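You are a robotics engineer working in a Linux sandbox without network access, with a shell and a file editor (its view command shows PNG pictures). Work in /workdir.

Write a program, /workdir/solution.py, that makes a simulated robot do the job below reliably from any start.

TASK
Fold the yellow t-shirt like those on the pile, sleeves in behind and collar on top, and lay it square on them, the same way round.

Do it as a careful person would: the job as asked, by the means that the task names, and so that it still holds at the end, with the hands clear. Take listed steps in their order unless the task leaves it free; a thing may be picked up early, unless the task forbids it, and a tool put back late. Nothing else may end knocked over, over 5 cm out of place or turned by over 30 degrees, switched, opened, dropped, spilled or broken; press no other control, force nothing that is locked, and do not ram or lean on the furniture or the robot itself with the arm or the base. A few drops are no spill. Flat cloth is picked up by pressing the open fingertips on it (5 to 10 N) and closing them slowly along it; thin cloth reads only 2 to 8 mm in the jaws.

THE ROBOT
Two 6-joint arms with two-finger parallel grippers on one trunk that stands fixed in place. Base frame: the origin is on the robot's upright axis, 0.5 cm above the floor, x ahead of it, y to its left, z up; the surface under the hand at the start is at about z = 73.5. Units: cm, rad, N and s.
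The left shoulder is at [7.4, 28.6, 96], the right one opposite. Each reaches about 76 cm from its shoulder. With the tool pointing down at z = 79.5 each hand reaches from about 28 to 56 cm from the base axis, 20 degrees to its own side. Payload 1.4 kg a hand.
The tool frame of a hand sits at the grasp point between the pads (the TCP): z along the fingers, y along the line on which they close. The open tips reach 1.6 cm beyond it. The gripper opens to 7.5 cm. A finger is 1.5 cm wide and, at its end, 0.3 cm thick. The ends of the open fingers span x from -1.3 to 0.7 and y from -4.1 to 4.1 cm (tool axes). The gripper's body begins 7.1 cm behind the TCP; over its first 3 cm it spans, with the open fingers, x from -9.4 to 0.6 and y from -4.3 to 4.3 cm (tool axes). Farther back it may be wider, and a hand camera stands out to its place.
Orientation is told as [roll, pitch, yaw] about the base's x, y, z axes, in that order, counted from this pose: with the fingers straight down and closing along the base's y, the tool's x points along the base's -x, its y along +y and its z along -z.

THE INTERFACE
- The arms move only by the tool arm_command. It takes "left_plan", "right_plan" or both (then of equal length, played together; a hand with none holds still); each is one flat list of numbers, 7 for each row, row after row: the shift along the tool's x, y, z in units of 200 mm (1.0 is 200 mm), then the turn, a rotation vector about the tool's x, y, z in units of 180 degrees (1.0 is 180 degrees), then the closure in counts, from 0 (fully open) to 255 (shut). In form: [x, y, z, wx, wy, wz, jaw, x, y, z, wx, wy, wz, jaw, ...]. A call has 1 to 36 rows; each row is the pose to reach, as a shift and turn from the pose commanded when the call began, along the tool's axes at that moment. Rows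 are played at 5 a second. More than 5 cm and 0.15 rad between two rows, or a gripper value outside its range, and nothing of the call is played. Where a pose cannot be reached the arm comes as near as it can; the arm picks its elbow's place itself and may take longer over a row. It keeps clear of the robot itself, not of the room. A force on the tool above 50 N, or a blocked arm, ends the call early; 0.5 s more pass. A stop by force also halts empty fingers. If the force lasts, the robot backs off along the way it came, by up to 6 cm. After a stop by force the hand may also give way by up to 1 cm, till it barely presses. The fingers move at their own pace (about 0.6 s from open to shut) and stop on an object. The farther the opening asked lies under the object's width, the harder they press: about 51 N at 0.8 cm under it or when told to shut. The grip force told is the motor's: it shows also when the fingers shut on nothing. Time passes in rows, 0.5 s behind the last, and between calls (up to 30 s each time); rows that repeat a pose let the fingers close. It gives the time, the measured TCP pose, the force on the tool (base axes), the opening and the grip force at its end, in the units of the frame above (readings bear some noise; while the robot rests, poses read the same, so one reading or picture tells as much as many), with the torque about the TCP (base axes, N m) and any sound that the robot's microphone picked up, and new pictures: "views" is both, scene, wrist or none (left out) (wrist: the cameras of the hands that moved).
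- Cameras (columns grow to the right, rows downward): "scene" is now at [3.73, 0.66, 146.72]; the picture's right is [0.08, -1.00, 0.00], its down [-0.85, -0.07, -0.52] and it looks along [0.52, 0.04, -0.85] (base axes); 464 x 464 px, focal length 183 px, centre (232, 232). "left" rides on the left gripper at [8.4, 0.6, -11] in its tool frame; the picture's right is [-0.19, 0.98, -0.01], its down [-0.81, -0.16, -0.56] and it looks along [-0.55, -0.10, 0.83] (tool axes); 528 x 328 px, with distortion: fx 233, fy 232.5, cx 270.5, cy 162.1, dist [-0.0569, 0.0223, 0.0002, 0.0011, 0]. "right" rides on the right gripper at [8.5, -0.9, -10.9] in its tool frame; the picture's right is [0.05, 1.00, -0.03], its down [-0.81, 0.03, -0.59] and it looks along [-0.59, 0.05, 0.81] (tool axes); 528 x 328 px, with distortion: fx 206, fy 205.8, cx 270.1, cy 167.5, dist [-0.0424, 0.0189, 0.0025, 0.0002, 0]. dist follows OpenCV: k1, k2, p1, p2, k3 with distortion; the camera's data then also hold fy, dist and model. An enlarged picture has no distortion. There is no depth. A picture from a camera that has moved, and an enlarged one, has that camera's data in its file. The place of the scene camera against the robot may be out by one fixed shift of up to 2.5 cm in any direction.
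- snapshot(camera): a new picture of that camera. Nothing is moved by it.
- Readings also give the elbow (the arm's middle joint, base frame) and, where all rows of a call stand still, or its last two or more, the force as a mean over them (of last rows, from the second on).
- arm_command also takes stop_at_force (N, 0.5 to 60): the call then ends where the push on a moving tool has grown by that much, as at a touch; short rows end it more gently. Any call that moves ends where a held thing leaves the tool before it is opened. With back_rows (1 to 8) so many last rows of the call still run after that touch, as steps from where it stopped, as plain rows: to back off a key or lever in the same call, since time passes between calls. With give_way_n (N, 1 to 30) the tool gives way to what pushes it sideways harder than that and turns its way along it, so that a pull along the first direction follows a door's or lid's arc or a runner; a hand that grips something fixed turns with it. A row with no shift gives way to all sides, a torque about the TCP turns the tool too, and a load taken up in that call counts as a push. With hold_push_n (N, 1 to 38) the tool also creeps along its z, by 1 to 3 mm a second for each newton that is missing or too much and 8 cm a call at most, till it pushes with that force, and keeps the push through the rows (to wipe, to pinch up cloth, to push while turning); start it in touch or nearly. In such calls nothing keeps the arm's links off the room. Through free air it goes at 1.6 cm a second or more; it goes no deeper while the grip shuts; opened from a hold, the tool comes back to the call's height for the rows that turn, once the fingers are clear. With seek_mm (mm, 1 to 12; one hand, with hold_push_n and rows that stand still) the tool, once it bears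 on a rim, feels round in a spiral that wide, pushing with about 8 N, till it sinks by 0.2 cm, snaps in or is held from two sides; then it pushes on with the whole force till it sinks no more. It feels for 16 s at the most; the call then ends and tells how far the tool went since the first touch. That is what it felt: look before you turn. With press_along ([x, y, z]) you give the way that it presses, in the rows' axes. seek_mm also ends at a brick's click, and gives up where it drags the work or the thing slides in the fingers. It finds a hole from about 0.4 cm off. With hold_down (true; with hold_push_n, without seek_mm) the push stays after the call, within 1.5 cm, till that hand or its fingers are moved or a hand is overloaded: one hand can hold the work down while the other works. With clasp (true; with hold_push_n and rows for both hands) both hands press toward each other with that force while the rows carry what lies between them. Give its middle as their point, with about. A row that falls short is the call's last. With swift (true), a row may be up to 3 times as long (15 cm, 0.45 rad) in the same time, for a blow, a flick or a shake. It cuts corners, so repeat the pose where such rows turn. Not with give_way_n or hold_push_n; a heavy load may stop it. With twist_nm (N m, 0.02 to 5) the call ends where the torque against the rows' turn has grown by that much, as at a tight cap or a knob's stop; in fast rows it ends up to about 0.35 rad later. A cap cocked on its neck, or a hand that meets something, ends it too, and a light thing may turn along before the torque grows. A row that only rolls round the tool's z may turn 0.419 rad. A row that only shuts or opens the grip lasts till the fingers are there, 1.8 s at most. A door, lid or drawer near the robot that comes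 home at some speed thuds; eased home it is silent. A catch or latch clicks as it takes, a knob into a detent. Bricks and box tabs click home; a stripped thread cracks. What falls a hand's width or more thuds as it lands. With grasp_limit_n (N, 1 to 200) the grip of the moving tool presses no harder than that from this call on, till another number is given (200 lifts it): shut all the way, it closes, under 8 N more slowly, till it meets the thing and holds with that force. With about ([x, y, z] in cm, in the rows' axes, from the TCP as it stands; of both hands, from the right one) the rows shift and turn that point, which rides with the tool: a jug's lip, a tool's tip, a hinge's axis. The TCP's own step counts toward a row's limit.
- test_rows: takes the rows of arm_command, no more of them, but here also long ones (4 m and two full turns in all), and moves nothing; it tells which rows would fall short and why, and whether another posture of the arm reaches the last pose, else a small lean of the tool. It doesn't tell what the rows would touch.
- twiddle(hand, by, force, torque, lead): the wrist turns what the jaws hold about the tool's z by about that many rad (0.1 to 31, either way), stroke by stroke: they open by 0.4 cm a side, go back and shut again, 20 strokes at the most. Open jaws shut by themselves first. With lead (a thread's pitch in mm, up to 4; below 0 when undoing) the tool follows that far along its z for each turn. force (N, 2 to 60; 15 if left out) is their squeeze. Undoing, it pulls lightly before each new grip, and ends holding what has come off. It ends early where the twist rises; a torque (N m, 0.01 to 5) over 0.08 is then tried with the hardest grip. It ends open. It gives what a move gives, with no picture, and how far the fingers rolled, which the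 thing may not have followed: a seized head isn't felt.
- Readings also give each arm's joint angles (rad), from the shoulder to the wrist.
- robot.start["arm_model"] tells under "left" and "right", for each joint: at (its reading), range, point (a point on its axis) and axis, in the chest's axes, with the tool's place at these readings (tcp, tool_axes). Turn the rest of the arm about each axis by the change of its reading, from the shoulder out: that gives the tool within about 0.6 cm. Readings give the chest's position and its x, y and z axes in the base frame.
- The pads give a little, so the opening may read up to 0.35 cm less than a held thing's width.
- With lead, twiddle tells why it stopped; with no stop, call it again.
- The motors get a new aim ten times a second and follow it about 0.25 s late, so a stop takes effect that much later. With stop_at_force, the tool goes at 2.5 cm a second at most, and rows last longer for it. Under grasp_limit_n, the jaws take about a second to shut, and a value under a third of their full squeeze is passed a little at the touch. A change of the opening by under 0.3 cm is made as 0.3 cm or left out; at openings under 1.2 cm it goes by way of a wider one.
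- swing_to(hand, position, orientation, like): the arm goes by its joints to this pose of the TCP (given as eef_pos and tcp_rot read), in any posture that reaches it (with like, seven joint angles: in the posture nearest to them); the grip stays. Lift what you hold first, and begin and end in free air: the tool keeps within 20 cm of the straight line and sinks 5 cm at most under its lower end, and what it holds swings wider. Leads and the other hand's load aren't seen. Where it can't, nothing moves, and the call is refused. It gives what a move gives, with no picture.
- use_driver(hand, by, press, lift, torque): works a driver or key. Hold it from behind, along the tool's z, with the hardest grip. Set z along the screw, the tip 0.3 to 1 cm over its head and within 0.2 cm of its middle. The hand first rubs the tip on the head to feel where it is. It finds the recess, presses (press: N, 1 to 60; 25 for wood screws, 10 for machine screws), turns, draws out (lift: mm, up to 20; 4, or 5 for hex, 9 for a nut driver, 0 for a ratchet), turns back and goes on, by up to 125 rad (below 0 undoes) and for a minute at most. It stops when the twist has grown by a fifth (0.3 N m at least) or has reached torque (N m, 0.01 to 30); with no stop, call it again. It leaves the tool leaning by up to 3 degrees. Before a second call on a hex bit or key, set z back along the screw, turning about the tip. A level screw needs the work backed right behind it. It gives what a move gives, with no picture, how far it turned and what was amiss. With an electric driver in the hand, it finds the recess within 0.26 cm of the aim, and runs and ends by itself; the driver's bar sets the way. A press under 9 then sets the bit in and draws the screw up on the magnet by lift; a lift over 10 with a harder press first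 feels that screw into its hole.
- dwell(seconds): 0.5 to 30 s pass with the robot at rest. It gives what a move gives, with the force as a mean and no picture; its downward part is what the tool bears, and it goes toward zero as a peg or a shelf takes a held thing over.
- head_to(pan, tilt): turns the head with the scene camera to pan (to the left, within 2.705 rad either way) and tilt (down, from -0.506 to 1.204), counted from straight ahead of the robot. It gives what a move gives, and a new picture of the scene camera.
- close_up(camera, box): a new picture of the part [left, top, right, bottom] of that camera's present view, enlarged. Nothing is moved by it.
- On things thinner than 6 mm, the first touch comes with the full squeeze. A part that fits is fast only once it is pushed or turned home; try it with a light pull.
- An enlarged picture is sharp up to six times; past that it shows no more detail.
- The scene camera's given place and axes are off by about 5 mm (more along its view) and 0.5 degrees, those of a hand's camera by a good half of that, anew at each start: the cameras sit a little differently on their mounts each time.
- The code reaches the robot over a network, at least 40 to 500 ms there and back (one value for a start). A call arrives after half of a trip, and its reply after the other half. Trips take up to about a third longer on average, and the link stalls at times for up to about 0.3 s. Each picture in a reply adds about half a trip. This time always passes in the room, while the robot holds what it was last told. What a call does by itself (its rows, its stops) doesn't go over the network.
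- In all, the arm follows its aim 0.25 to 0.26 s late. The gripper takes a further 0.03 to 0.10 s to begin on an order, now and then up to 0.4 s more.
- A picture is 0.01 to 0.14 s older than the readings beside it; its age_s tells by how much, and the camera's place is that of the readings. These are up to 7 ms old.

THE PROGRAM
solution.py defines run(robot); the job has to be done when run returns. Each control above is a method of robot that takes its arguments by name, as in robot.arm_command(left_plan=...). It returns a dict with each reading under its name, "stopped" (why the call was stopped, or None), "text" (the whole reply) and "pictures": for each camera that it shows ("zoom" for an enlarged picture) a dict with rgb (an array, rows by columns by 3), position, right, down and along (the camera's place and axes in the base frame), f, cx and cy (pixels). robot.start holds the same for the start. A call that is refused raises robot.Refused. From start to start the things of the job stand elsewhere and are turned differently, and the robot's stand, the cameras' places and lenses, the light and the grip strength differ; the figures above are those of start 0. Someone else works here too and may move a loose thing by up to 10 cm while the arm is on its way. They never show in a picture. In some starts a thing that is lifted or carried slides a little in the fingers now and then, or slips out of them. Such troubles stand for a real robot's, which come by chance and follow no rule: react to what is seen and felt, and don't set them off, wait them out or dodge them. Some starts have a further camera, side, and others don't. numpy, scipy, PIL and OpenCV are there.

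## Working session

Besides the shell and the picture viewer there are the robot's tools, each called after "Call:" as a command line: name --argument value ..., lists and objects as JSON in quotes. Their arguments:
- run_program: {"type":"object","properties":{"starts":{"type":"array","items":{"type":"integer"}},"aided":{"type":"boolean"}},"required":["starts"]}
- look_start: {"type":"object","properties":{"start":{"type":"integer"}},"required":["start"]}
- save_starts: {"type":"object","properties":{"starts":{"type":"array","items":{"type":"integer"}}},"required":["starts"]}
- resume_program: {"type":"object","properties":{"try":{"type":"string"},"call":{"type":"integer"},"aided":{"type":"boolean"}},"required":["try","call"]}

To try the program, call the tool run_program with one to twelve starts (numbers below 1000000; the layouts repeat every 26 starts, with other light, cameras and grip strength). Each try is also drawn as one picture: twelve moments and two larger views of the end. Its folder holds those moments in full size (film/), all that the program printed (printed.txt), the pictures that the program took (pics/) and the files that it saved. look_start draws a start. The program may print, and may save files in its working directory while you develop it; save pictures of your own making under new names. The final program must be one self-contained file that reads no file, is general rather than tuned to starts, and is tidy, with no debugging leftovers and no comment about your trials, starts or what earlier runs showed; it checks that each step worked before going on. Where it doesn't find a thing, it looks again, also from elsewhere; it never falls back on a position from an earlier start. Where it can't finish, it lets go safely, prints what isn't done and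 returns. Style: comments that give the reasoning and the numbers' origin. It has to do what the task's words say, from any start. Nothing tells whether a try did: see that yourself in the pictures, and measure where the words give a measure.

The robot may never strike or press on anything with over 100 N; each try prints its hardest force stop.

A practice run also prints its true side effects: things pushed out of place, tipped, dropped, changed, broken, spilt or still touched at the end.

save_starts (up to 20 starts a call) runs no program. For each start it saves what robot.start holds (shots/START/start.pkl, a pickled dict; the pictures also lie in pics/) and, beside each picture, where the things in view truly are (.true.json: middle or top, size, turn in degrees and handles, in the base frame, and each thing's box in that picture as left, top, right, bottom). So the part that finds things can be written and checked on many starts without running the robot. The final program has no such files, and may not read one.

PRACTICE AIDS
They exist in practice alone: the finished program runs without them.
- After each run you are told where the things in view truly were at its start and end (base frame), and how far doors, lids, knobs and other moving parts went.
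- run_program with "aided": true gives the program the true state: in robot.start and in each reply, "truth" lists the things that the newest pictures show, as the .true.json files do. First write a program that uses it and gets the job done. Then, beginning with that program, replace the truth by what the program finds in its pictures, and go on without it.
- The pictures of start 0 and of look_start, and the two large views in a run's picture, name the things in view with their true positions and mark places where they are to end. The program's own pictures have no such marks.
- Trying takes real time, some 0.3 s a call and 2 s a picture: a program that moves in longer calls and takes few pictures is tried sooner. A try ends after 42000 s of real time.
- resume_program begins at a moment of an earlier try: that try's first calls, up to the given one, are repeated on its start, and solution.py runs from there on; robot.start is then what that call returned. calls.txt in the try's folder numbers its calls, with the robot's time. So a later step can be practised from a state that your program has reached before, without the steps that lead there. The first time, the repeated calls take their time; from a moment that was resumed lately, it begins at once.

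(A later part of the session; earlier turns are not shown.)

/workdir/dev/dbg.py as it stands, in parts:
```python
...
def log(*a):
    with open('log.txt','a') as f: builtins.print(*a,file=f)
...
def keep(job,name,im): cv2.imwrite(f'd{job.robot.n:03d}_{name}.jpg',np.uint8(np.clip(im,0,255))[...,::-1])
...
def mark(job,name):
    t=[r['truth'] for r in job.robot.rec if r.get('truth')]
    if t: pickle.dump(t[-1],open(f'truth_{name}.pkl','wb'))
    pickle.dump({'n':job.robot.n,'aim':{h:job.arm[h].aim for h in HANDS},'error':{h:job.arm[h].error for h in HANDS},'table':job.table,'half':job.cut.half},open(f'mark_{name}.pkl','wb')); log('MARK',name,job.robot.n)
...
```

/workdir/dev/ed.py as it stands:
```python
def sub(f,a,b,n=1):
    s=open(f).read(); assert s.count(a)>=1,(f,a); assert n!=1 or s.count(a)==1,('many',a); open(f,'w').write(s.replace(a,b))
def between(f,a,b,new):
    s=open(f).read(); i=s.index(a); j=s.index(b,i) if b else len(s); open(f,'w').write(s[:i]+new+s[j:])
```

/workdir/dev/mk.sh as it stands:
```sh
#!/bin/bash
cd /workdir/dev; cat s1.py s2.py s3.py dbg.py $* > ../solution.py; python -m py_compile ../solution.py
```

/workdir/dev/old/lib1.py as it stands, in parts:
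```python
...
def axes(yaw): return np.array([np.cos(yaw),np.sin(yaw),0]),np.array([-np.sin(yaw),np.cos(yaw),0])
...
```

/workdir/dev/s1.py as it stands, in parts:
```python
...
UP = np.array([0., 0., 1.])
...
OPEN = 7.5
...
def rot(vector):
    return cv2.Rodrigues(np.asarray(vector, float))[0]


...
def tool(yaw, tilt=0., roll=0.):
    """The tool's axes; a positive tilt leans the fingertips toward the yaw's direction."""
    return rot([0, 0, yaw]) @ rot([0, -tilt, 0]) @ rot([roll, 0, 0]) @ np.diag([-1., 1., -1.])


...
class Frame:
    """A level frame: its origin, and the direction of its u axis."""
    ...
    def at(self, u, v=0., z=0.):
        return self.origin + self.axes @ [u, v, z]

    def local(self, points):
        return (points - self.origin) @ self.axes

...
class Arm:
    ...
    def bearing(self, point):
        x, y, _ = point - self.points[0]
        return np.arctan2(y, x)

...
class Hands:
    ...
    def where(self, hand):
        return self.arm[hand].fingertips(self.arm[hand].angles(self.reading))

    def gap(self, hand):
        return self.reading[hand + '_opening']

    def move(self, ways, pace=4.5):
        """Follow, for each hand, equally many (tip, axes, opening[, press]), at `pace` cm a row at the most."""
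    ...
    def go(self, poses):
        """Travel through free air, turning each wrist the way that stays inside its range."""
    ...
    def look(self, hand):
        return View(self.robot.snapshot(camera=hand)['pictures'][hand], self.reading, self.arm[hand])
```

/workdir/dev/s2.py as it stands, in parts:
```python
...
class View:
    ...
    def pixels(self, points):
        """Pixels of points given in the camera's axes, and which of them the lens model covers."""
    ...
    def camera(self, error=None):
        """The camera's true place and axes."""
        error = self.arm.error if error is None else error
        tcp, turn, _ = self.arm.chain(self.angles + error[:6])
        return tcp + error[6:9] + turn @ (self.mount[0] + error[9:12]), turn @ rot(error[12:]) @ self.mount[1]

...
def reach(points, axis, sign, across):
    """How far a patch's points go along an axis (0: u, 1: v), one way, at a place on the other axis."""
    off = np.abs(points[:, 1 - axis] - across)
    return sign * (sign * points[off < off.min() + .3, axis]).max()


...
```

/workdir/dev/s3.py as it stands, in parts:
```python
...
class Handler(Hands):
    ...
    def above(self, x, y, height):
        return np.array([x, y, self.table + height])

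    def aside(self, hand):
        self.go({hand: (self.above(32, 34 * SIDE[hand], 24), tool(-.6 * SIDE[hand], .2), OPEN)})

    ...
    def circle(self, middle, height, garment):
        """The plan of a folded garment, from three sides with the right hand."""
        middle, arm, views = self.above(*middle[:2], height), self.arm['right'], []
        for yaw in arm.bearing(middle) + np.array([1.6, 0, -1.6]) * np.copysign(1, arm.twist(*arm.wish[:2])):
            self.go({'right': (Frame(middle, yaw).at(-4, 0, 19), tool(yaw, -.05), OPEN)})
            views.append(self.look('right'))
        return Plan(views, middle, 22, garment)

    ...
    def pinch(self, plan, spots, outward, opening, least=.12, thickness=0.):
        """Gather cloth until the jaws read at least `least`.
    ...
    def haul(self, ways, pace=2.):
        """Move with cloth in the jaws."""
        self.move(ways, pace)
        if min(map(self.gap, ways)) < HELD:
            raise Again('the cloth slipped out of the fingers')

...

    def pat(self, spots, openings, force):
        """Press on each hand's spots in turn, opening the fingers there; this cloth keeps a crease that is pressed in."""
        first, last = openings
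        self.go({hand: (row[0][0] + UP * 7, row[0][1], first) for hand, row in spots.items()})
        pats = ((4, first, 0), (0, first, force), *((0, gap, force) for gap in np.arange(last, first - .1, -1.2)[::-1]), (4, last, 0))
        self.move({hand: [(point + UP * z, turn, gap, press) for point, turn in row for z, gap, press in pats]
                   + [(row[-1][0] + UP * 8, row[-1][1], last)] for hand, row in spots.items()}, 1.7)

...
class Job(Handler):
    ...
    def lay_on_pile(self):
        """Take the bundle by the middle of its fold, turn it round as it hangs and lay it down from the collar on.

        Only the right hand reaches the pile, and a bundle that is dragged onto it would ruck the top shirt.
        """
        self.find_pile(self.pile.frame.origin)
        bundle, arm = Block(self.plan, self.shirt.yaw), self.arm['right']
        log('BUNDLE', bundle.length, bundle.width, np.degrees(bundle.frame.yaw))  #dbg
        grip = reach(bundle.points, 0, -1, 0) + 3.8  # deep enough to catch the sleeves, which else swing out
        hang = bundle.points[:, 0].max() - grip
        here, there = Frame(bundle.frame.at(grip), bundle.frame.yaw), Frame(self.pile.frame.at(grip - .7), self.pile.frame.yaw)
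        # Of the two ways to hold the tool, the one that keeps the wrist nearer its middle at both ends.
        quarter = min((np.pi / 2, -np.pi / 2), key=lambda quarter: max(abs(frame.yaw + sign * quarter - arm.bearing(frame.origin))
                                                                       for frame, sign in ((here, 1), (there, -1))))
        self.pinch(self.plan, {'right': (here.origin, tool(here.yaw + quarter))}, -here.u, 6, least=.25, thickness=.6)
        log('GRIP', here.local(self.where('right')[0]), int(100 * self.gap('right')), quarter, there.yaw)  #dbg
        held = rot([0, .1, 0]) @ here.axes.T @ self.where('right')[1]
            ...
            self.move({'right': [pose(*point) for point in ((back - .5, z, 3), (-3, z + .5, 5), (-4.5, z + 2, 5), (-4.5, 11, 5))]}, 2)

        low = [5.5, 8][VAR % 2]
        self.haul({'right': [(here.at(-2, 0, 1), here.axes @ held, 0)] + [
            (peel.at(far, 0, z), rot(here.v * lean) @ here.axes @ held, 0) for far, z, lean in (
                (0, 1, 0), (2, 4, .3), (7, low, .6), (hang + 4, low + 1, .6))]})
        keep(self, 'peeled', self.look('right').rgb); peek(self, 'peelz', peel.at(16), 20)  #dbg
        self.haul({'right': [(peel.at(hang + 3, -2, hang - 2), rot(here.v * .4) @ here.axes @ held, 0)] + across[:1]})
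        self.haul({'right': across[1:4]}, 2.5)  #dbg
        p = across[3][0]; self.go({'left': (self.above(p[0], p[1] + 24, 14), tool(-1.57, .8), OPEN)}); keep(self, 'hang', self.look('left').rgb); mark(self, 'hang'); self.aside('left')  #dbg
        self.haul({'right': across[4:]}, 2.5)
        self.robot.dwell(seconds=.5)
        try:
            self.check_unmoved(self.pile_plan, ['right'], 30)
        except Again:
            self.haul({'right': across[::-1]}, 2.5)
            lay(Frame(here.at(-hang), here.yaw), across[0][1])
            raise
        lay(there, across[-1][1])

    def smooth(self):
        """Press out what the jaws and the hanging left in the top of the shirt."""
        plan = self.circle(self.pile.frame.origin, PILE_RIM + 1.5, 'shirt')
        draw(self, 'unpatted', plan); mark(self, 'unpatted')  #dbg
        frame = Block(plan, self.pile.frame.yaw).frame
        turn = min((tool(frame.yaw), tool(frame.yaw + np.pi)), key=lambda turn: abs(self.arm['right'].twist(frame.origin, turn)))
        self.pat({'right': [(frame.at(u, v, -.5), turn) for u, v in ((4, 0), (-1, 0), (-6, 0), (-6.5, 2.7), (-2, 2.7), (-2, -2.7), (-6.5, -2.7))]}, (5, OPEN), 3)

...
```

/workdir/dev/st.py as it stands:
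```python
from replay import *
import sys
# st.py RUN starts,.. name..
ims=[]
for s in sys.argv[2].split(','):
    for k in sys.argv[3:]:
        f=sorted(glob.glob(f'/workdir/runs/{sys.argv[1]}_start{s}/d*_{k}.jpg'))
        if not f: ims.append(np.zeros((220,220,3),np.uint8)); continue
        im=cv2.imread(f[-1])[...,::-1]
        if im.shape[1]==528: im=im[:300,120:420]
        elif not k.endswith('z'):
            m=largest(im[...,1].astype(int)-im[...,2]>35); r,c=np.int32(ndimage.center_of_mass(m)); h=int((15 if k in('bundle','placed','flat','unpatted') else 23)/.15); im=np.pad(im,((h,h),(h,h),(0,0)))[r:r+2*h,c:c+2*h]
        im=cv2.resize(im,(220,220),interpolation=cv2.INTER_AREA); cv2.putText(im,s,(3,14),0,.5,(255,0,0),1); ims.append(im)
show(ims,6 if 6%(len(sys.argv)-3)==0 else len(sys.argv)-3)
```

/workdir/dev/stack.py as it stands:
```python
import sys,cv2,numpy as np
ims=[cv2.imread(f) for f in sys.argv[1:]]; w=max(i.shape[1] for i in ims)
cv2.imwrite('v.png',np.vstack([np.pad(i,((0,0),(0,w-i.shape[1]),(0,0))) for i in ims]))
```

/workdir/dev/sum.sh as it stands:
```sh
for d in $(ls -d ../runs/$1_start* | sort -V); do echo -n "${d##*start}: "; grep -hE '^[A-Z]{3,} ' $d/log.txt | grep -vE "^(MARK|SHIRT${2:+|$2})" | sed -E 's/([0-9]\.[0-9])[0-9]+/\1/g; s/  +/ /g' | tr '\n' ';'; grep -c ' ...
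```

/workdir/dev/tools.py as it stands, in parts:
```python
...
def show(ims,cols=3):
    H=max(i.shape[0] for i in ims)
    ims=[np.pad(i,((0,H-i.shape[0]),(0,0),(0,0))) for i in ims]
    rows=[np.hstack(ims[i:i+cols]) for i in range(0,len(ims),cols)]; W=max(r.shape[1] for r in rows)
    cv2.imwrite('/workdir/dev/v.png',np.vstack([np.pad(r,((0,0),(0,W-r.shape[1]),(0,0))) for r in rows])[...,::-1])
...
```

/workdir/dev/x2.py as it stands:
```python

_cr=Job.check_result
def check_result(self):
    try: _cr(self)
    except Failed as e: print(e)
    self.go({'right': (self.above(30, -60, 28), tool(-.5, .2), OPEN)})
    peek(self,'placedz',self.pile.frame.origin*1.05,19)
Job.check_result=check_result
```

View /workdir/dev/v.png

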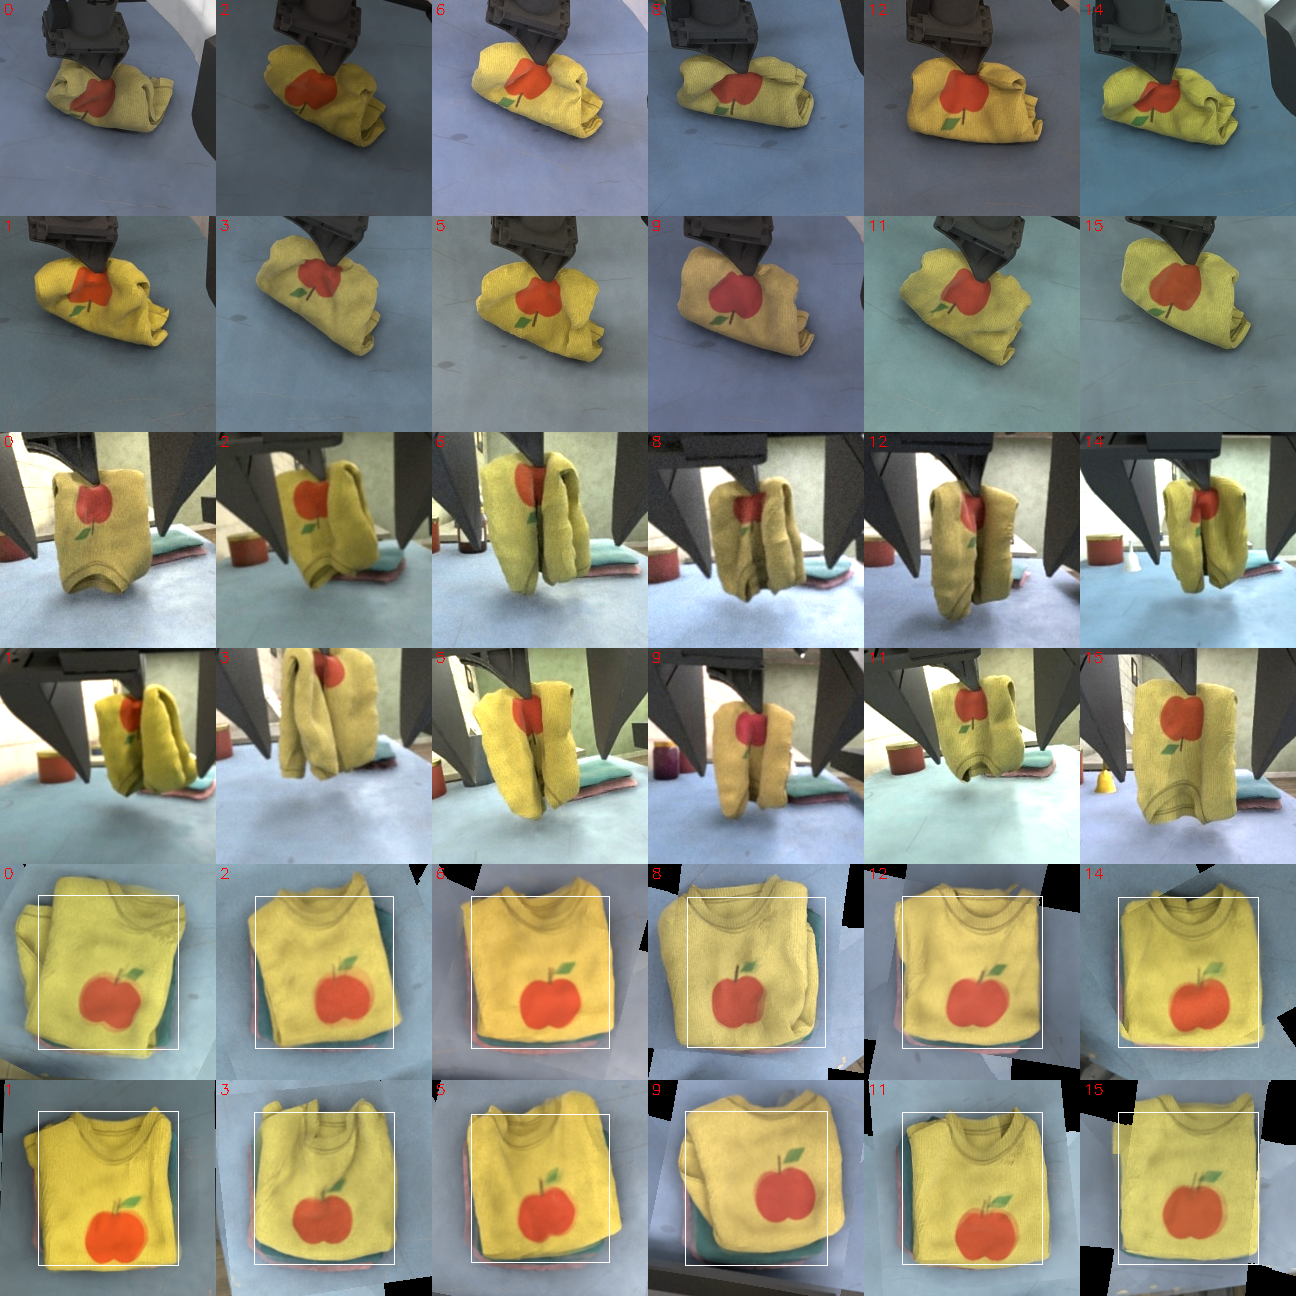

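```bash
cd /workdir/dev; python st.py 026 0,8,9 laid strip2 bundlez down unpatted placed; for s in 0 8 9 14; do grep -E "lay/haul|lay_on_pile/lay|^PILE" ../runs/026_start$s/log.txt | tail -3 | cut -c1-130; done
```

```text
PILE [ 26.9 -41.7  76.5] 1.7696792734137385 18.512451501751762 16.51999538837294 [41.7 10.2  8.4  7.9]
179 lay/haul [2053s t=305.3]  |r [ 22.5 -41.9   7.9] lean13 lev-13 F[-0.8  1.   0.7] o0.59 
181 lay_on_pile/lay [2106s t=308.3]  |r [ 21.1 -42.   14. ] lean2 lev2 F[ 2.2 -1.8  0.2] o4.98 
PILE [ 23.8 -54.9  76.1] -42.33561705091199 18.095333575659218 16.602153527257407 [51.5 20.4 11.3 17.2]
179 lay/haul [1933s t=328.2]  |r [ 19.6 -51.1   8.4] lean34 lev-9 F[-1.7  0.3  0.8] o0.48 
181 lay_on_pile/lay [1983s t=331.1]  |r [ 21.4 -48.   14.1] lean25 lev7 F[ 0.8  0.3 -0.4] o4.99 
PILE [ 27.1 -31.9  76.3] 8.414916483200278 18.58139214902948 16.933338224160295 [47.8 10.   8.7  9.2]
179 lay/haul [1892s t=319.0]  |r [ 21.8 -32.8   8.1] lean16 lev-14 F[-2.3  0.3 -0.4] o0.33 
181 lay_on_pile/lay [1927s t=321.9]  |r [ 21.2 -33.6  14.1] lean5 lev3 F[ 1.4 -0.5  0.5] o4.98 
PILE [ 30.7 -50.5  76.2] 24.26339771454924 17.985461830601512 16.775941713945535 [52.5 15.1  9.3 14.3]
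179 lay/haul [1885s t=276.3]  |r [ 25.5 -52.9   8.4] lean16 lev11 F[-1.   2.8 -0.6] o0.39 
181 lay_on_pile/lay [1916s t=278.6]  |r [ 21.2 -55.1  13.7] lean14 lev5 F[ 0.7 -0.9 -0.2] o4.97 
```

View /workdir/dev/v.png

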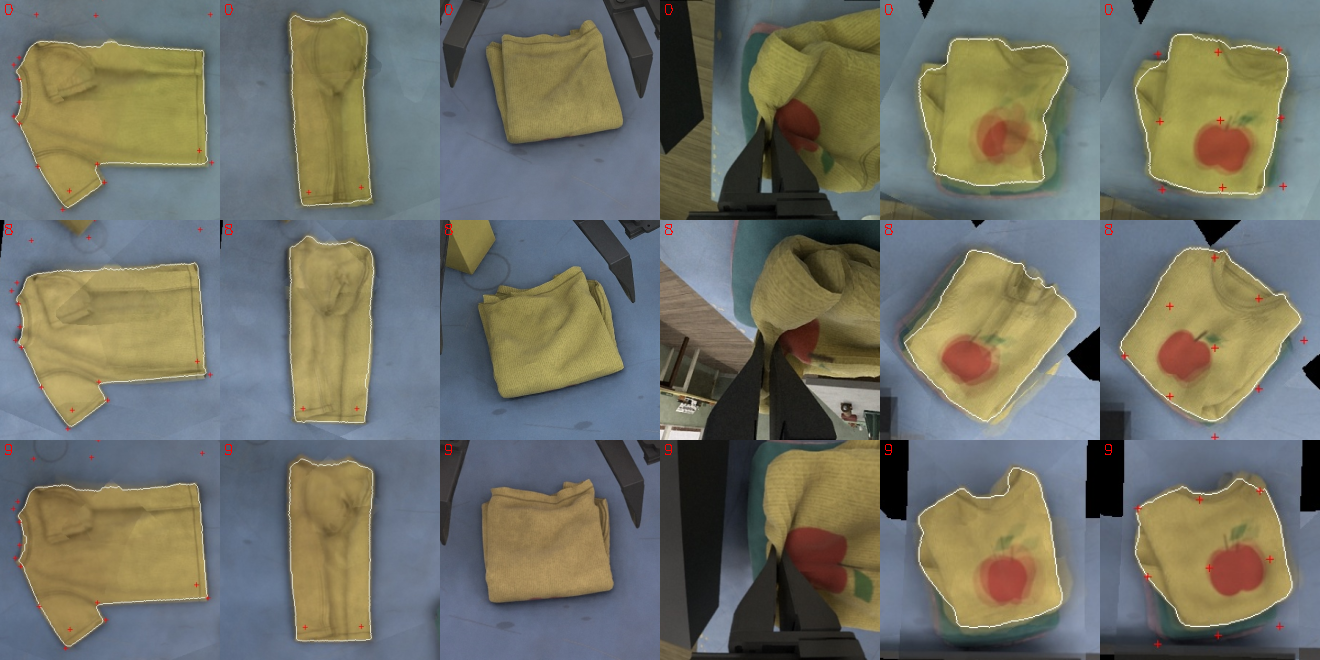

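```bash
cd /workdir/dev; cp s3.py old/s3_026.py; python - <<'E'
from ed import *
f='s3.py'
between(f,"        grip = reach(bundle.points, 0, -1, 0)","        self.haul({'right': across[1:4]}, 2.5)  #dbg",'''        grip = reach(bundle.points, 0, -1, 0) + [5, 3.3][VAR % 2]  # deep enough to catch the sleeves, which else swing out
        hang = bundle.points[:, 0].max() - grip
        # Of the two ways to hold the tool, the one that keeps the wrist nearer its middle at both ends.
        quarter = min((np.pi / 2, -np.pi / 2), key=lambda quarter: max(abs(frame.yaw + sign * quarter - arm.bearing(frame.at(grip)))
                                                                       for frame, sign in ((bundle.frame, 1), (self.pile.frame, -1))))
        here = Frame(bundle.frame.at(grip, .3 * quarter), bundle.frame.yaw)
        there = Frame(self.pile.frame.at(grip - 1.1, -.3 * quarter), self.pile.frame.yaw)
        self.pinch(self.plan, {'right': (here.origin, tool(here.yaw + quarter))}, -here.u, [7.2, 5.5][VAR % 2], least=.25, thickness=.6)
        log('GRIP', here.local(self.where('right')[0]), int(100 * self.gap('right')), quarter, there.yaw)  #dbg
        held = rot([0, .1, 0]) @ here.axes.T @ self.where('right')[1]
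        swing = there.yaw - here.yaw - 2 * quarter
        across = [(here.at(3, 0, hang + 5) * (1 - part) + there.at(hang + 3, 0, hang + 3) * part,
                   rot(UP * swing * part) @ here.axes @ held, 0) for part in np.linspace(0, 1, 7)]

        def lay(frame, turn):
            def pose(back, z, gap=0):
                return frame.at(back, 0, z), rot(frame.v * np.interp(back, (2, hang), (-.6, 0))) @ turn, gap

            # The collar lands just beyond its place and the hand goes round it in a quarter circle.
            arc = [(hang + 3, hang + 1)] + [(hang * (1 - np.sin(a)), 2 + (hang - 3) * np.cos(a)) for a in np.linspace(0, 1.3, 7)]
            for part in (arc[:2], arc[2:5], arc[5:]):
                self.haul({'right': [pose(*point) for point in part]}, 1.5)
                watch(self)  #dbg
            back, z = arc[-1]
            self.move({'right': [pose(*point) for point in ((back - .5, z, 3), (-3, z + .5, 4), (-4.5, z + 2, 4), (-4.5, 11, 4))]}, 2)
            watch(self); self.aside('left')  #dbg

        self.haul({'right': [(here.at(back, 0, z), here.axes @ held, 0) for back, z in ((0, 3), (3, .6 * hang))] + across[:1]})
''')
between(f,"        self.haul({'right': across[1:4]}, 2.5)  #dbg","        self.robot.dwell(seconds=.5)",'''        self.haul({'right': across[1:]}, 2.5)
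        p = self.pile.frame.origin; self.go({'left': (self.above(max(p[0], 32), max(p[1] + 19, -24), 9), tool(-1.6, .6), OPEN)}); watch(self); mark(self, 'hang')  #dbg
''')
sub(f,"def pat(self, spots, openings, force):","def pat(self, spots, openings, force, lift=4):")
sub(f,"pats = ((4, first, 0),","pats = ((lift, first, 0),")
sub(f,"(4, last, 0))","(lift, last, 0))")
sub(f,"(5, OPEN), 3)","(5, OPEN), 3, 7)")
open('dbg.py','a').write('''
def watch(job):
    v=job.look('left'); c,A=v.camera(); q=(job.pile.frame.at(1,0,7)-c)@A; (x,y),_=v.pixels(q); r=15*v.lens[0,0]/q[2]
    keep(job,'watch',job.robot.close_up(camera='left',box=[int(max(0,x-r)),int(max(0,y-r)),int(min(528,x+r)),int(min(328,y+r))])['pictures']['zoom']['rgb'][::-1,::-1])
''')
E
cat > watch.py <<'E'
from replay import *
import sys
ims=[]
for s in sys.argv[2].split(','):
    for f in sorted(glob.glob(f'/workdir/runs/{sys.argv[1]}_start{s}/d*_watch.jpg'))[:5]+glob.glob(f'/workdir/runs/{sys.argv[1]}_start{s}/d*_placedz.jpg'):
        im=cv2.resize(cv2.imread(f)[...,::-1],(200,200),interpolation=cv2.INTER_AREA); im=np.uint8(np.clip(im*1.3,0,255)); cv2.putText(im,s,(3,14),0,.5,(255,0,0),1); ims.append(im)
show(ims,6)
E
./mk.sh x2.py
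```

```text
(no output)
```

Call:
run_program --starts '[0,1,2,3,5,6,8,9,11,12,14,15]' --aided true

```text
start 0: the program ran to its end; ended at 368 s after 207 calls; force stops 0; side effects: none; picture: runs/027_start0/film.png
truly, at the start (base frame, cm): yellow t-shirt middle [49.4, -4.1, 73.7], its own corners (two of the hem, then the upper outer ends) [[29.2, 11.4, 73.6], [28.6, -18.7, 73.7], [59.1, -27.3, 73.8], [60.0, 18.7, 73.8]], the middle of its top edge [67.4, -4.4, 73.6], 100% lying open; folded teal t-shirt middle [29.6, -41.2, 76.4]; folded pink t-shirt middle [29.0, -40.7, 74.4]
truly, at the end (base frame, cm): yellow t-shirt middle [30.4, -41.3, 77.7], its own corners (two of the hem, then the upper outer ends) [[35.9, -32.2, 76.6], [35.5, -46.1, 77.8], [31.0, -35.0, 77.6], [40.4, -37.7, 75.1]], the middle of its top edge [40.4, -47.7, 76.5], 33% lying open; folded teal t-shirt middle [29.6, -41.3, 76.0]; folded pink t-shirt middle [29.0, -40.7, 74.3]; table bell middle [50.6, -66.4, 78.4], turned 57.0 degrees

start 1: the program ran to its end; ended at 426 s after 217 calls; force stops 1, the hardest at 51 N; side effects: none; picture: runs/027_start1/film.png
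truly, at the start (base frame, cm): yellow t-shirt middle [45.6, -3.5, 73.3], its own corners (two of the hem, then the upper outer ends) [[27.1, 13.9, 73.3], [23.5, -16.0, 73.3], [52.9, -27.6, 73.4], [58.4, 18.1, 73.4]], the middle of its top edge [63.5, -5.7, 73.3], 100% lying open; folded teal t-shirt middle [36.0, -47.8, 76.0]; folded pink t-shirt middle [35.7, -47.0, 74.0]
truly, at the end (base frame, cm): yellow t-shirt middle [34.6, -47.8, 77.7], its own corners (two of the hem, then the upper outer ends) [[46.2, -40.5, 75.8], [39.4, -53.3, 77.3], [39.4, -44.7, 77.4], [38.8, -53.3, 78.3]], the middle of its top edge [43.1, -55.2, 77.1], 33% lying open; folded teal t-shirt middle [35.9, -47.8, 75.8]; folded pink t-shirt middle [35.7, -47.0, 74.0]
the shirt lies on the pile, but is out by 2.7 cm in size and 1.9 cm at an edge

start 2: the program ran to its end; ended at 352 s after 207 calls; force stops 0; side effects: none; picture: runs/027_start2/film.png
truly, at the start (base frame, cm): yellow t-shirt middle [47.0, -2.8, 74.0], its own corners (two of the hem, then the upper outer ends) [[29.4, 15.5, 73.9], [24.3, -14.2, 74.0], [53.1, -27.2, 74.0], [60.8, 18.2, 74.0]], the middle of its top edge [64.8, -5.8, 73.9], 100% lying open; folded teal t-shirt middle [36.2, -37.6, 76.7]; folded pink t-shirt middle [36.0, -36.8, 74.7]
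truly, at the end (base frame, cm): yellow t-shirt middle [34.3, -37.2, 78.3], its own corners (two of the hem, then the upper outer ends) [[44.7, -37.2, 78.2], [40.6, -43.4, 78.4], [37.2, -32.4, 78.0], [35.9, -41.6, 78.6]], the middle of its top edge [43.0, -43.2, 77.9], 28% lying open; folded teal t-shirt middle [36.1, -37.6, 76.4]; folded pink t-shirt middle [35.9, -36.7, 74.6]

start 3: the program ran to its end; ended at 300 s after 207 calls; force stops 0; side effects: none; picture: runs/027_start3/film.png
truly, at the start (base frame, cm): yellow t-shirt middle [46.9, 0.1, 74.3], its own corners (two of the hem, then the upper outer ends) [[25.7, 14.1, 74.2], [27.3, -16.0, 74.3], [58.2, -22.3, 74.4], [55.8, 23.6, 74.4]], the middle of its top edge [64.9, 1.1, 74.2], 100% lying open; table bell middle [30.4, 43.4, 79.0], turned 31.0 degrees; folded teal t-shirt middle [33.7, -35.5, 77.0]; folded pink t-shirt middle [33.0, -36.0, 75.0]
truly, at the end (base frame, cm): yellow t-shirt middle [34.7, -35.8, 78.3], its own corners (two of the hem, then the upper outer ends) [[25.4, -26.6, 77.0], [40.0, -29.0, 77.9], [32.2, -34.1, 78.1], [35.8, -30.1, 78.5]], the middle of its top edge [36.1, -27.5, 77.8], 27% lying open; folded teal t-shirt middle [33.7, -35.5, 76.5]; folded pink t-shirt middle [33.0, -36.0, 74.8]; table bell middle [30.4, 43.4, 79.0], turned 31.0 degrees

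start 5: the program ran to its end; ended at 391 s after 207 calls; force stops 0; side effects: none; picture: runs/027_start5/film.png
truly, at the start (base frame, cm): yellow t-shirt middle [43.2, 2.6, 74.0], its own corners (two of the hem, then the upper outer ends) [[24.4, 19.8, 74.0], [21.2, -10.1, 74.0], [50.7, -21.4, 74.1], [55.7, 24.4, 74.1]], the middle of its top edge [61.1, 0.6, 74.0], 100% lying open; folded teal t-shirt middle [33.1, -34.7, 76.7]; folded pink t-shirt middle [32.5, -34.2, 74.7]; table bell middle [32.7, 43.9, 78.7], turned -160.0 degrees
truly, at the end (base frame, cm): yellow t-shirt middle [32.5, -36.0, 78.0], its own corners (two of the hem, then the upper outer ends) [[38.5, -26.9, 78.3], [37.4, -41.0, 77.7], [35.5, -33.7, 77.4], [38.8, -38.6, 77.9]], the middle of its top edge [42.5, -37.8, 77.7], 30% lying open; folded teal t-shirt middle [33.0, -34.8, 76.2]; folded pink t-shirt middle [32.4, -34.2, 74.6]; table bell middle [32.7, 43.9, 78.7], turned -160.0 degrees; tin pail middle [60.4, -60.2, 81.3], turned -78.0 degrees

start 6: the program ran to its end; ended at 313 s after 207 calls; force stops 0; side effects: none; picture: runs/027_start6/film.png
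truly, at the start (base frame, cm): yellow t-shirt middle [40.0, 2.7, 75.0], its own corners (two of the hem, then the upper outer ends) [[17.9, 15.2, 75.0], [21.5, -14.7, 75.0], [52.8, -19.0, 75.1], [47.3, 26.7, 75.1]], the middle of its top edge [57.9, 4.8, 74.9], 100% lying open; folded teal t-shirt middle [33.0, -38.6, 77.7]; folded pink t-shirt middle [32.4, -38.1, 75.7]
truly, at the end (base frame, cm): yellow t-shirt middle [31.8, -39.0, 78.8], its own corners (two of the hem, then the upper outer ends) [[40.1, -34.4, 79.3], [38.9, -42.7, 78.7], [33.3, -35.2, 78.4], [36.1, -41.1, 79.5]], the middle of its top edge [42.6, -39.5, 78.9], 28% lying open; folded teal t-shirt middle [32.9, -38.8, 77.1]; folded pink t-shirt middle [32.4, -38.1, 75.5]; bluing bottle middle [43.7, -66.0, 81.8], turned 72.0 degrees; canning jar middle [62.7, -57.1, 81.1], turned -168.0 degrees; starch packet middle [68.4, 51.8, 83.8], turned -70.0 degrees

start 8: the program ran to its end; ended at 395 s after 207 calls; force stops 0; side effects: none; picture: runs/027_start8/film.png
truly, at the start (base frame, cm): yellow t-shirt middle [42.4, -10.3, 73.5], its own corners (two of the hem, then the upper outer ends) [[21.3, 3.9, 73.5], [22.7, -26.2, 73.5], [53.6, -32.8, 73.6], [51.5, 13.2, 73.6]], the middle of its top edge [60.4, -9.5, 73.5], 100% lying open; folded teal t-shirt middle [24.2, -54.4, 76.2]; folded pink t-shirt middle [24.1, -53.6, 74.3]
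truly, at the end (base frame, cm): yellow t-shirt middle [23.3, -52.5, 77.7], its own corners (two of the hem, then the upper outer ends) [[35.2, -53.8, 77.9], [27.0, -59.0, 77.4], [28.6, -49.7, 77.5], [25.4, -57.0, 77.8]], the middle of its top edge [31.5, -59.9, 77.5], 30% lying open; folded teal t-shirt middle [24.4, -53.9, 75.8]; folded pink t-shirt middle [24.3, -53.2, 74.1]

start 9: the program ran to its end; ended at 388 s after 207 calls; force stops 0; side effects: none; picture: runs/027_start9/film.png
truly, at the start (base frame, cm): yellow t-shirt middle [45.2, 1.1, 73.8], its own corners (two of the hem, then the upper outer ends) [[31.0, 22.2, 73.8], [20.8, -6.1, 73.8], [46.9, -24.0, 73.9], [62.5, 19.3, 73.9]], the middle of its top edge [62.2, -5.0, 73.8], 100% lying open; folded teal t-shirt middle [27.6, -31.0, 76.5]; folded pink t-shirt middle [26.9, -30.6, 74.6]
truly, at the end (base frame, cm): yellow t-shirt middle [30.0, -31.6, 78.1], its own corners (two of the hem, then the upper outer ends) [[33.8, -20.9, 77.1], [36.6, -31.7, 77.0], [33.2, -28.4, 77.5], [36.2, -30.3, 78.0]], the middle of its top edge [39.1, -31.6, 76.4], 29% lying open; folded teal t-shirt middle [27.6, -31.2, 76.1]; folded pink t-shirt middle [26.8, -30.6, 74.4]; table bell middle [27.0, -59.7, 78.5], turned -37.0 degrees

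start 11: the program ran to its end; ended at 349 s after 207 calls; force stops 0; side effects: none; picture: runs/027_start11/film.png
truly, at the start (base frame, cm): yellow t-shirt middle [44.3, 5.1, 74.2], its own corners (two of the hem, then the upper outer ends) [[21.2, 15.7, 74.2], [27.3, -13.8, 74.3], [58.9, -15.4, 74.3], [49.6, 29.7, 74.3]], the middle of its top edge [62.0, 8.7, 74.2], 100% lying open; folded teal t-shirt middle [34.4, -43.3, 76.9]; folded pink t-shirt middle [34.0, -42.5, 75.0]; detergent jug middle [50.8, 54.3, 86.0], turned -97.0 degrees
truly, at the end (base frame, cm): yellow t-shirt middle [32.9, -44.0, 78.3], its own corners (two of the hem, then the upper outer ends) [[45.4, -39.0, 79.0], [37.5, -53.0, 77.7], [34.6, -42.1, 78.0], [36.4, -47.8, 78.5]], the middle of its top edge [40.1, -49.6, 77.8], 29% lying open; folded teal t-shirt middle [34.3, -43.4, 76.4]; folded pink t-shirt middle [34.0, -42.5, 74.8]; detergent jug middle [50.8, 54.3, 86.0], turned -97.0 degrees

start 12: the program ran to its end; ended at 325 s after 207 calls; force stops 0; side effects: none; picture: runs/027_start12/film.png
truly, at the start (base frame, cm): yellow t-shirt middle [44.1, -6.3, 74.3], its own corners (two of the hem, then the upper outer ends) [[26.1, 11.7, 74.2], [21.6, -18.1, 74.3], [50.6, -30.6, 74.3], [57.6, 15.0, 74.3]], the middle of its top edge [61.9, -9.0, 74.2], 100% lying open; folded teal t-shirt middle [33.4, -44.9, 76.9]; folded pink t-shirt middle [32.7, -45.3, 75.0]; descaler canister middle [47.1, 37.6, 80.0], turned 19.0 degrees
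truly, at the end (base frame, cm): yellow t-shirt middle [32.4, -47.5, 78.1], its own corners (two of the hem, then the upper outer ends) [[29.0, -36.2, 78.8], [38.1, -41.4, 77.9], [28.3, -44.2, 78.0], [36.2, -44.2, 78.4]], the middle of its top edge [36.4, -37.4, 78.2], 29% lying open; folded teal t-shirt middle [33.4, -45.0, 76.4]; descaler canister middle [47.1, 37.6, 80.0], turned 19.0 degrees; folded pink t-shirt middle [32.7, -45.3, 74.8]

start 14: the program ran to its end; ended at 339 s after 207 calls; force stops 0; side effects: none; picture: runs/027_start14/film.png
truly, at the start (base frame, cm): yellow t-shirt middle [43.0, -7.6, 74.1], its own corners (two of the hem, then the upper outer ends) [[23.9, 9.1, 74.0], [21.4, -20.9, 74.1], [51.2, -31.3, 74.1], [55.0, 14.5, 74.1]], the middle of its top edge [61.0, -9.1, 74.0], 100% lying open; folded teal t-shirt middle [31.4, -48.7, 76.7]; folded pink t-shirt middle [30.6, -48.5, 74.8]; detergent jug middle [43.7, 39.9, 85.8], turned 159.0 degrees
truly, at the end (base frame, cm): yellow t-shirt middle [30.1, -50.6, 78.0], its own corners (two of the hem, then the upper outer ends) [[36.7, -40.1, 79.2], [39.4, -50.7, 78.4], [28.5, -45.6, 78.0], [34.3, -52.3, 78.4]], the middle of its top edge [39.6, -46.8, 77.9], 27% lying open; detergent jug middle [43.7, 39.9, 85.8], turned 159.0 degrees; folded teal t-shirt middle [31.4, -49.1, 76.2]; folded pink t-shirt middle [30.6, -48.6, 74.6]; table bell middle [64.2, -51.3, 78.7], turned 75.0 degrees

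start 15: the program ran to its end; ended at 392 s after 207 calls; force stops 0; side effects: none; picture: runs/027_start15/film.png
truly, at the start (base frame, cm): yellow t-shirt middle [48.7, -4.6, 74.1], its own corners (two of the hem, then the upper outer ends) [[25.8, 6.3, 74.1], [31.5, -23.3, 74.1], [63.1, -25.2, 74.2], [54.2, 20.0, 74.2]], the middle of its top edge [66.4, -1.1, 74.0], 100% lying open; folded teal t-shirt middle [37.0, -36.8, 76.8]; folded pink t-shirt middle [36.4, -36.2, 74.8]
truly, at the end (base frame, cm): yellow t-shirt middle [39.3, -37.7, 78.6], its own corners (two of the hem, then the upper outer ends) [[43.4, -29.4, 77.8], [44.6, -40.6, 77.3], [45.2, -33.5, 77.5], [47.4, -39.0, 77.9]], the middle of its top edge [48.3, -38.3, 77.5], 27% lying open; folded teal t-shirt middle [37.0, -36.9, 76.5]; folded pink t-shirt middle [36.4, -36.2, 74.7]; table bell middle [67.9, -45.3, 78.8], turned 81.0 degrees
the shirt lies on the pile, but is out by 1.5 cm in size and 3.0 cm at an edge
```

```bash
cd /workdir/dev; ./sum.sh 027 'PILE|PLACED|WIDTH|EDGES'; python fin.py 027 placed 2; cp v.png a.png; python watch.py 027 0,9,15,11,6; python stack.py a.png v.png; grep -B3 -A3 AGAIN ../runs/027_start1/log.txt | cut -c1-220
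```

```text
0: BUNDLE 18.7 16.1 0.1;GRIP [-1.2 0.2 0.4] 71 1.5 0.0;0
1: AGAIN crease_sides a move ended early: stopped in row 6 (right hand): the force on the tool passed its limit at 51 N (the readings are from after the stop); the commanded pose is now the measured one;BUNDLE 19.1 16.9 0.8;GRIP [-1.9 -0.4 -0.6] 46 1.5 -0.4;0
2: BUNDLE 18.4 17.2 -1.2;GRIP [-1.5 -0.2 -0.8] 86 1.5 -0.5;0
3: BUNDLE 18.1 17.6 -2.9;GRIP [-1.5 -0.3 -0.3] 42 1.5 1.3;0
5: BUNDLE 18.1 16.6 -0.8;GRIP [-1.3 -0.1 0.1] 48 1.5 0.0;0
6: BUNDLE 18.6 17.4 -2.8;GRIP [-1.5 0. -0.2] 70 1.5 0.0;0
8: BUNDLE 18.6 17.4 -1.4;GRIP [-1.6 -0. -0.3] 77 1.5 -0.7;0
9: BUNDLE 18.6 17.6 -2.6;GRIP [-1.6 -0.3 -0.7] 44 1.5 0.1;0
11: BUNDLE 19.0 17.5 -1.3;GRIP [-1.4 -0.2 -0.3] 41 1.5 -0.4;0
12: BUNDLE 18.5 17.3 -1.4;GRIP [-1.2 -0.1 0.1] 81 1.5 1.1;0
14: BUNDLE 18.8 17.2 -2.7;GRIP [-1.6 -0.3 -0.6] 71 1.5 0.4;0
15: BUNDLE 19.1 17.3 0.5;GRIP [-1.5 0.1 -0.6] 40 1.5 -0.0;0
  0 size +2.1 +2.4 off +1.1 +0.4 yaw  -7 stick 0.8 0.7 fill 0.86 over +0.8 +1.7 +3.4 +2.0
  2 size +1.2 -0.2 off -0.7 -0.3 yaw  +3 stick 0.9 0.2 fill 0.90 over +1.3 +0.6 +1.2 -0.2
  6 size +1.7 +0.1 off +0.1 -0.2 yaw  +2 stick 0.6 0.4 fill 0.90 over +0.8 +0.5 +1.6 +0.1
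  8 size +2.3 +0.9 off -0.8 +1.3 yaw  +5 stick 1.0 0.3 fill 0.89 over +2.1 -0.6 +1.6 +2.4
 12 size +1.2 +0.6 off -1.3 +0.4 yaw  +5 stick 0.8 0.4 fill 0.88 over +2.1 +0.4 +0.5 +1.6
 14 size +0.8 -0.7 off -0.7 -0.6 yaw  +3 stick 0.9 0.9 fill 0.84 over +1.1 +1.4 +0.4 -0.4
  1 size +2.0 +2.7 off -0.2 +0.5 yaw  +1 stick 1.1 1.2 fill 0.83 over +1.2 +1.0 +2.0 +3.1
  3 size -0.2 +0.9 off -0.0 -0.4 yaw +14 stick 1.5 0.7 fill 0.82 over +0.1 +1.6 +2.7 +2.2
  5 size +2.3 +1.0 off +0.2 -0.5 yaw  +3 stick 0.9 0.5 fill 0.86 over +1.1 +1.3 +2.4 +0.7
  9 size -0.3 +1.5 off +2.1 -0.7 yaw +12 stick 1.2 0.5 fill 0.81 over -2.0 +1.6 +4.1 +1.5
 11 size +0.7 +1.0 off -0.4 -0.7 yaw  +9 stick 1.5 0.5 fill 0.86 over +0.6 +1.8 +2.1 +1.4
 15 size +1.6 -0.3 off +2.3 -0.7 yaw  +1 stick 1.1 2.2 fill 0.76 over -1.2 +1.0 +4.3 +1.4
102 pat/go [671s t=174.0]  |l [45.5 10.5  8. ] lean0 lev0 F[-3.9  2.7 -0.4] o7.45 |r [47.1 -7.1  8. ] lean1 lev-0 F[-5.3 -2.2  0.5] o7.5 
103 crease_sides/pat [749s t=182.3]  |l [58.2 14.   3.5] lean16 lev0 F[-2.6  1.2 -0.6] o7.45 |r [59.6 -9.2  3.9] lean18 lev1 F[-2.6 -1.4  0.6] o7.5 
104 crease_sides/pat [763s t=184.4] stopped in row 6 (right hand): the force on the tool passed its limit at 51 N (the readings are from after the stop); the commanded pose is now the measured one |l [57.3 11.6  0.9] lea
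AGAIN crease_sides a move ended early: stopped in row 6 (right hand): the force on the tool passed its limit at 51 N (the readings are from after the stop); the commanded pose is now the measured one
105 work/let_go [786s t=186.5]  |l [56.9 11.7  9.4] lean16 lev0 F[-2.4  0.9 -0.8] o7.45 |r [58.7 -6.6  9.7] lean21 lev1 F[ 3.4  1.7 -0.5] o7.5 ['stops so far: 1, the hardest at 51 N']
106 survey/go [788s t=190.3]  |l [52.9 21.9 21.8] lean7 lev7 F[ 4.6 -1.3  0.7] o7.45 |r [ 52.7 -17.2  22. ] lean6 lev-6 F[3.8 1.8 1. ] o7.5 ['stops so far: 1, the hardest at 51 N']
109 survey/go [792s t=194.5]  |l [40.8 15.4 22.2] lean5 lev-0 F[ 4.1 -1.5  1.4] o7.45 |r [ 40.6 -10.7  22.4] lean4 lev0 F[3.  0.3 1.2] o7.5 ['stops so far: 1, the hardest at 51 N']
```

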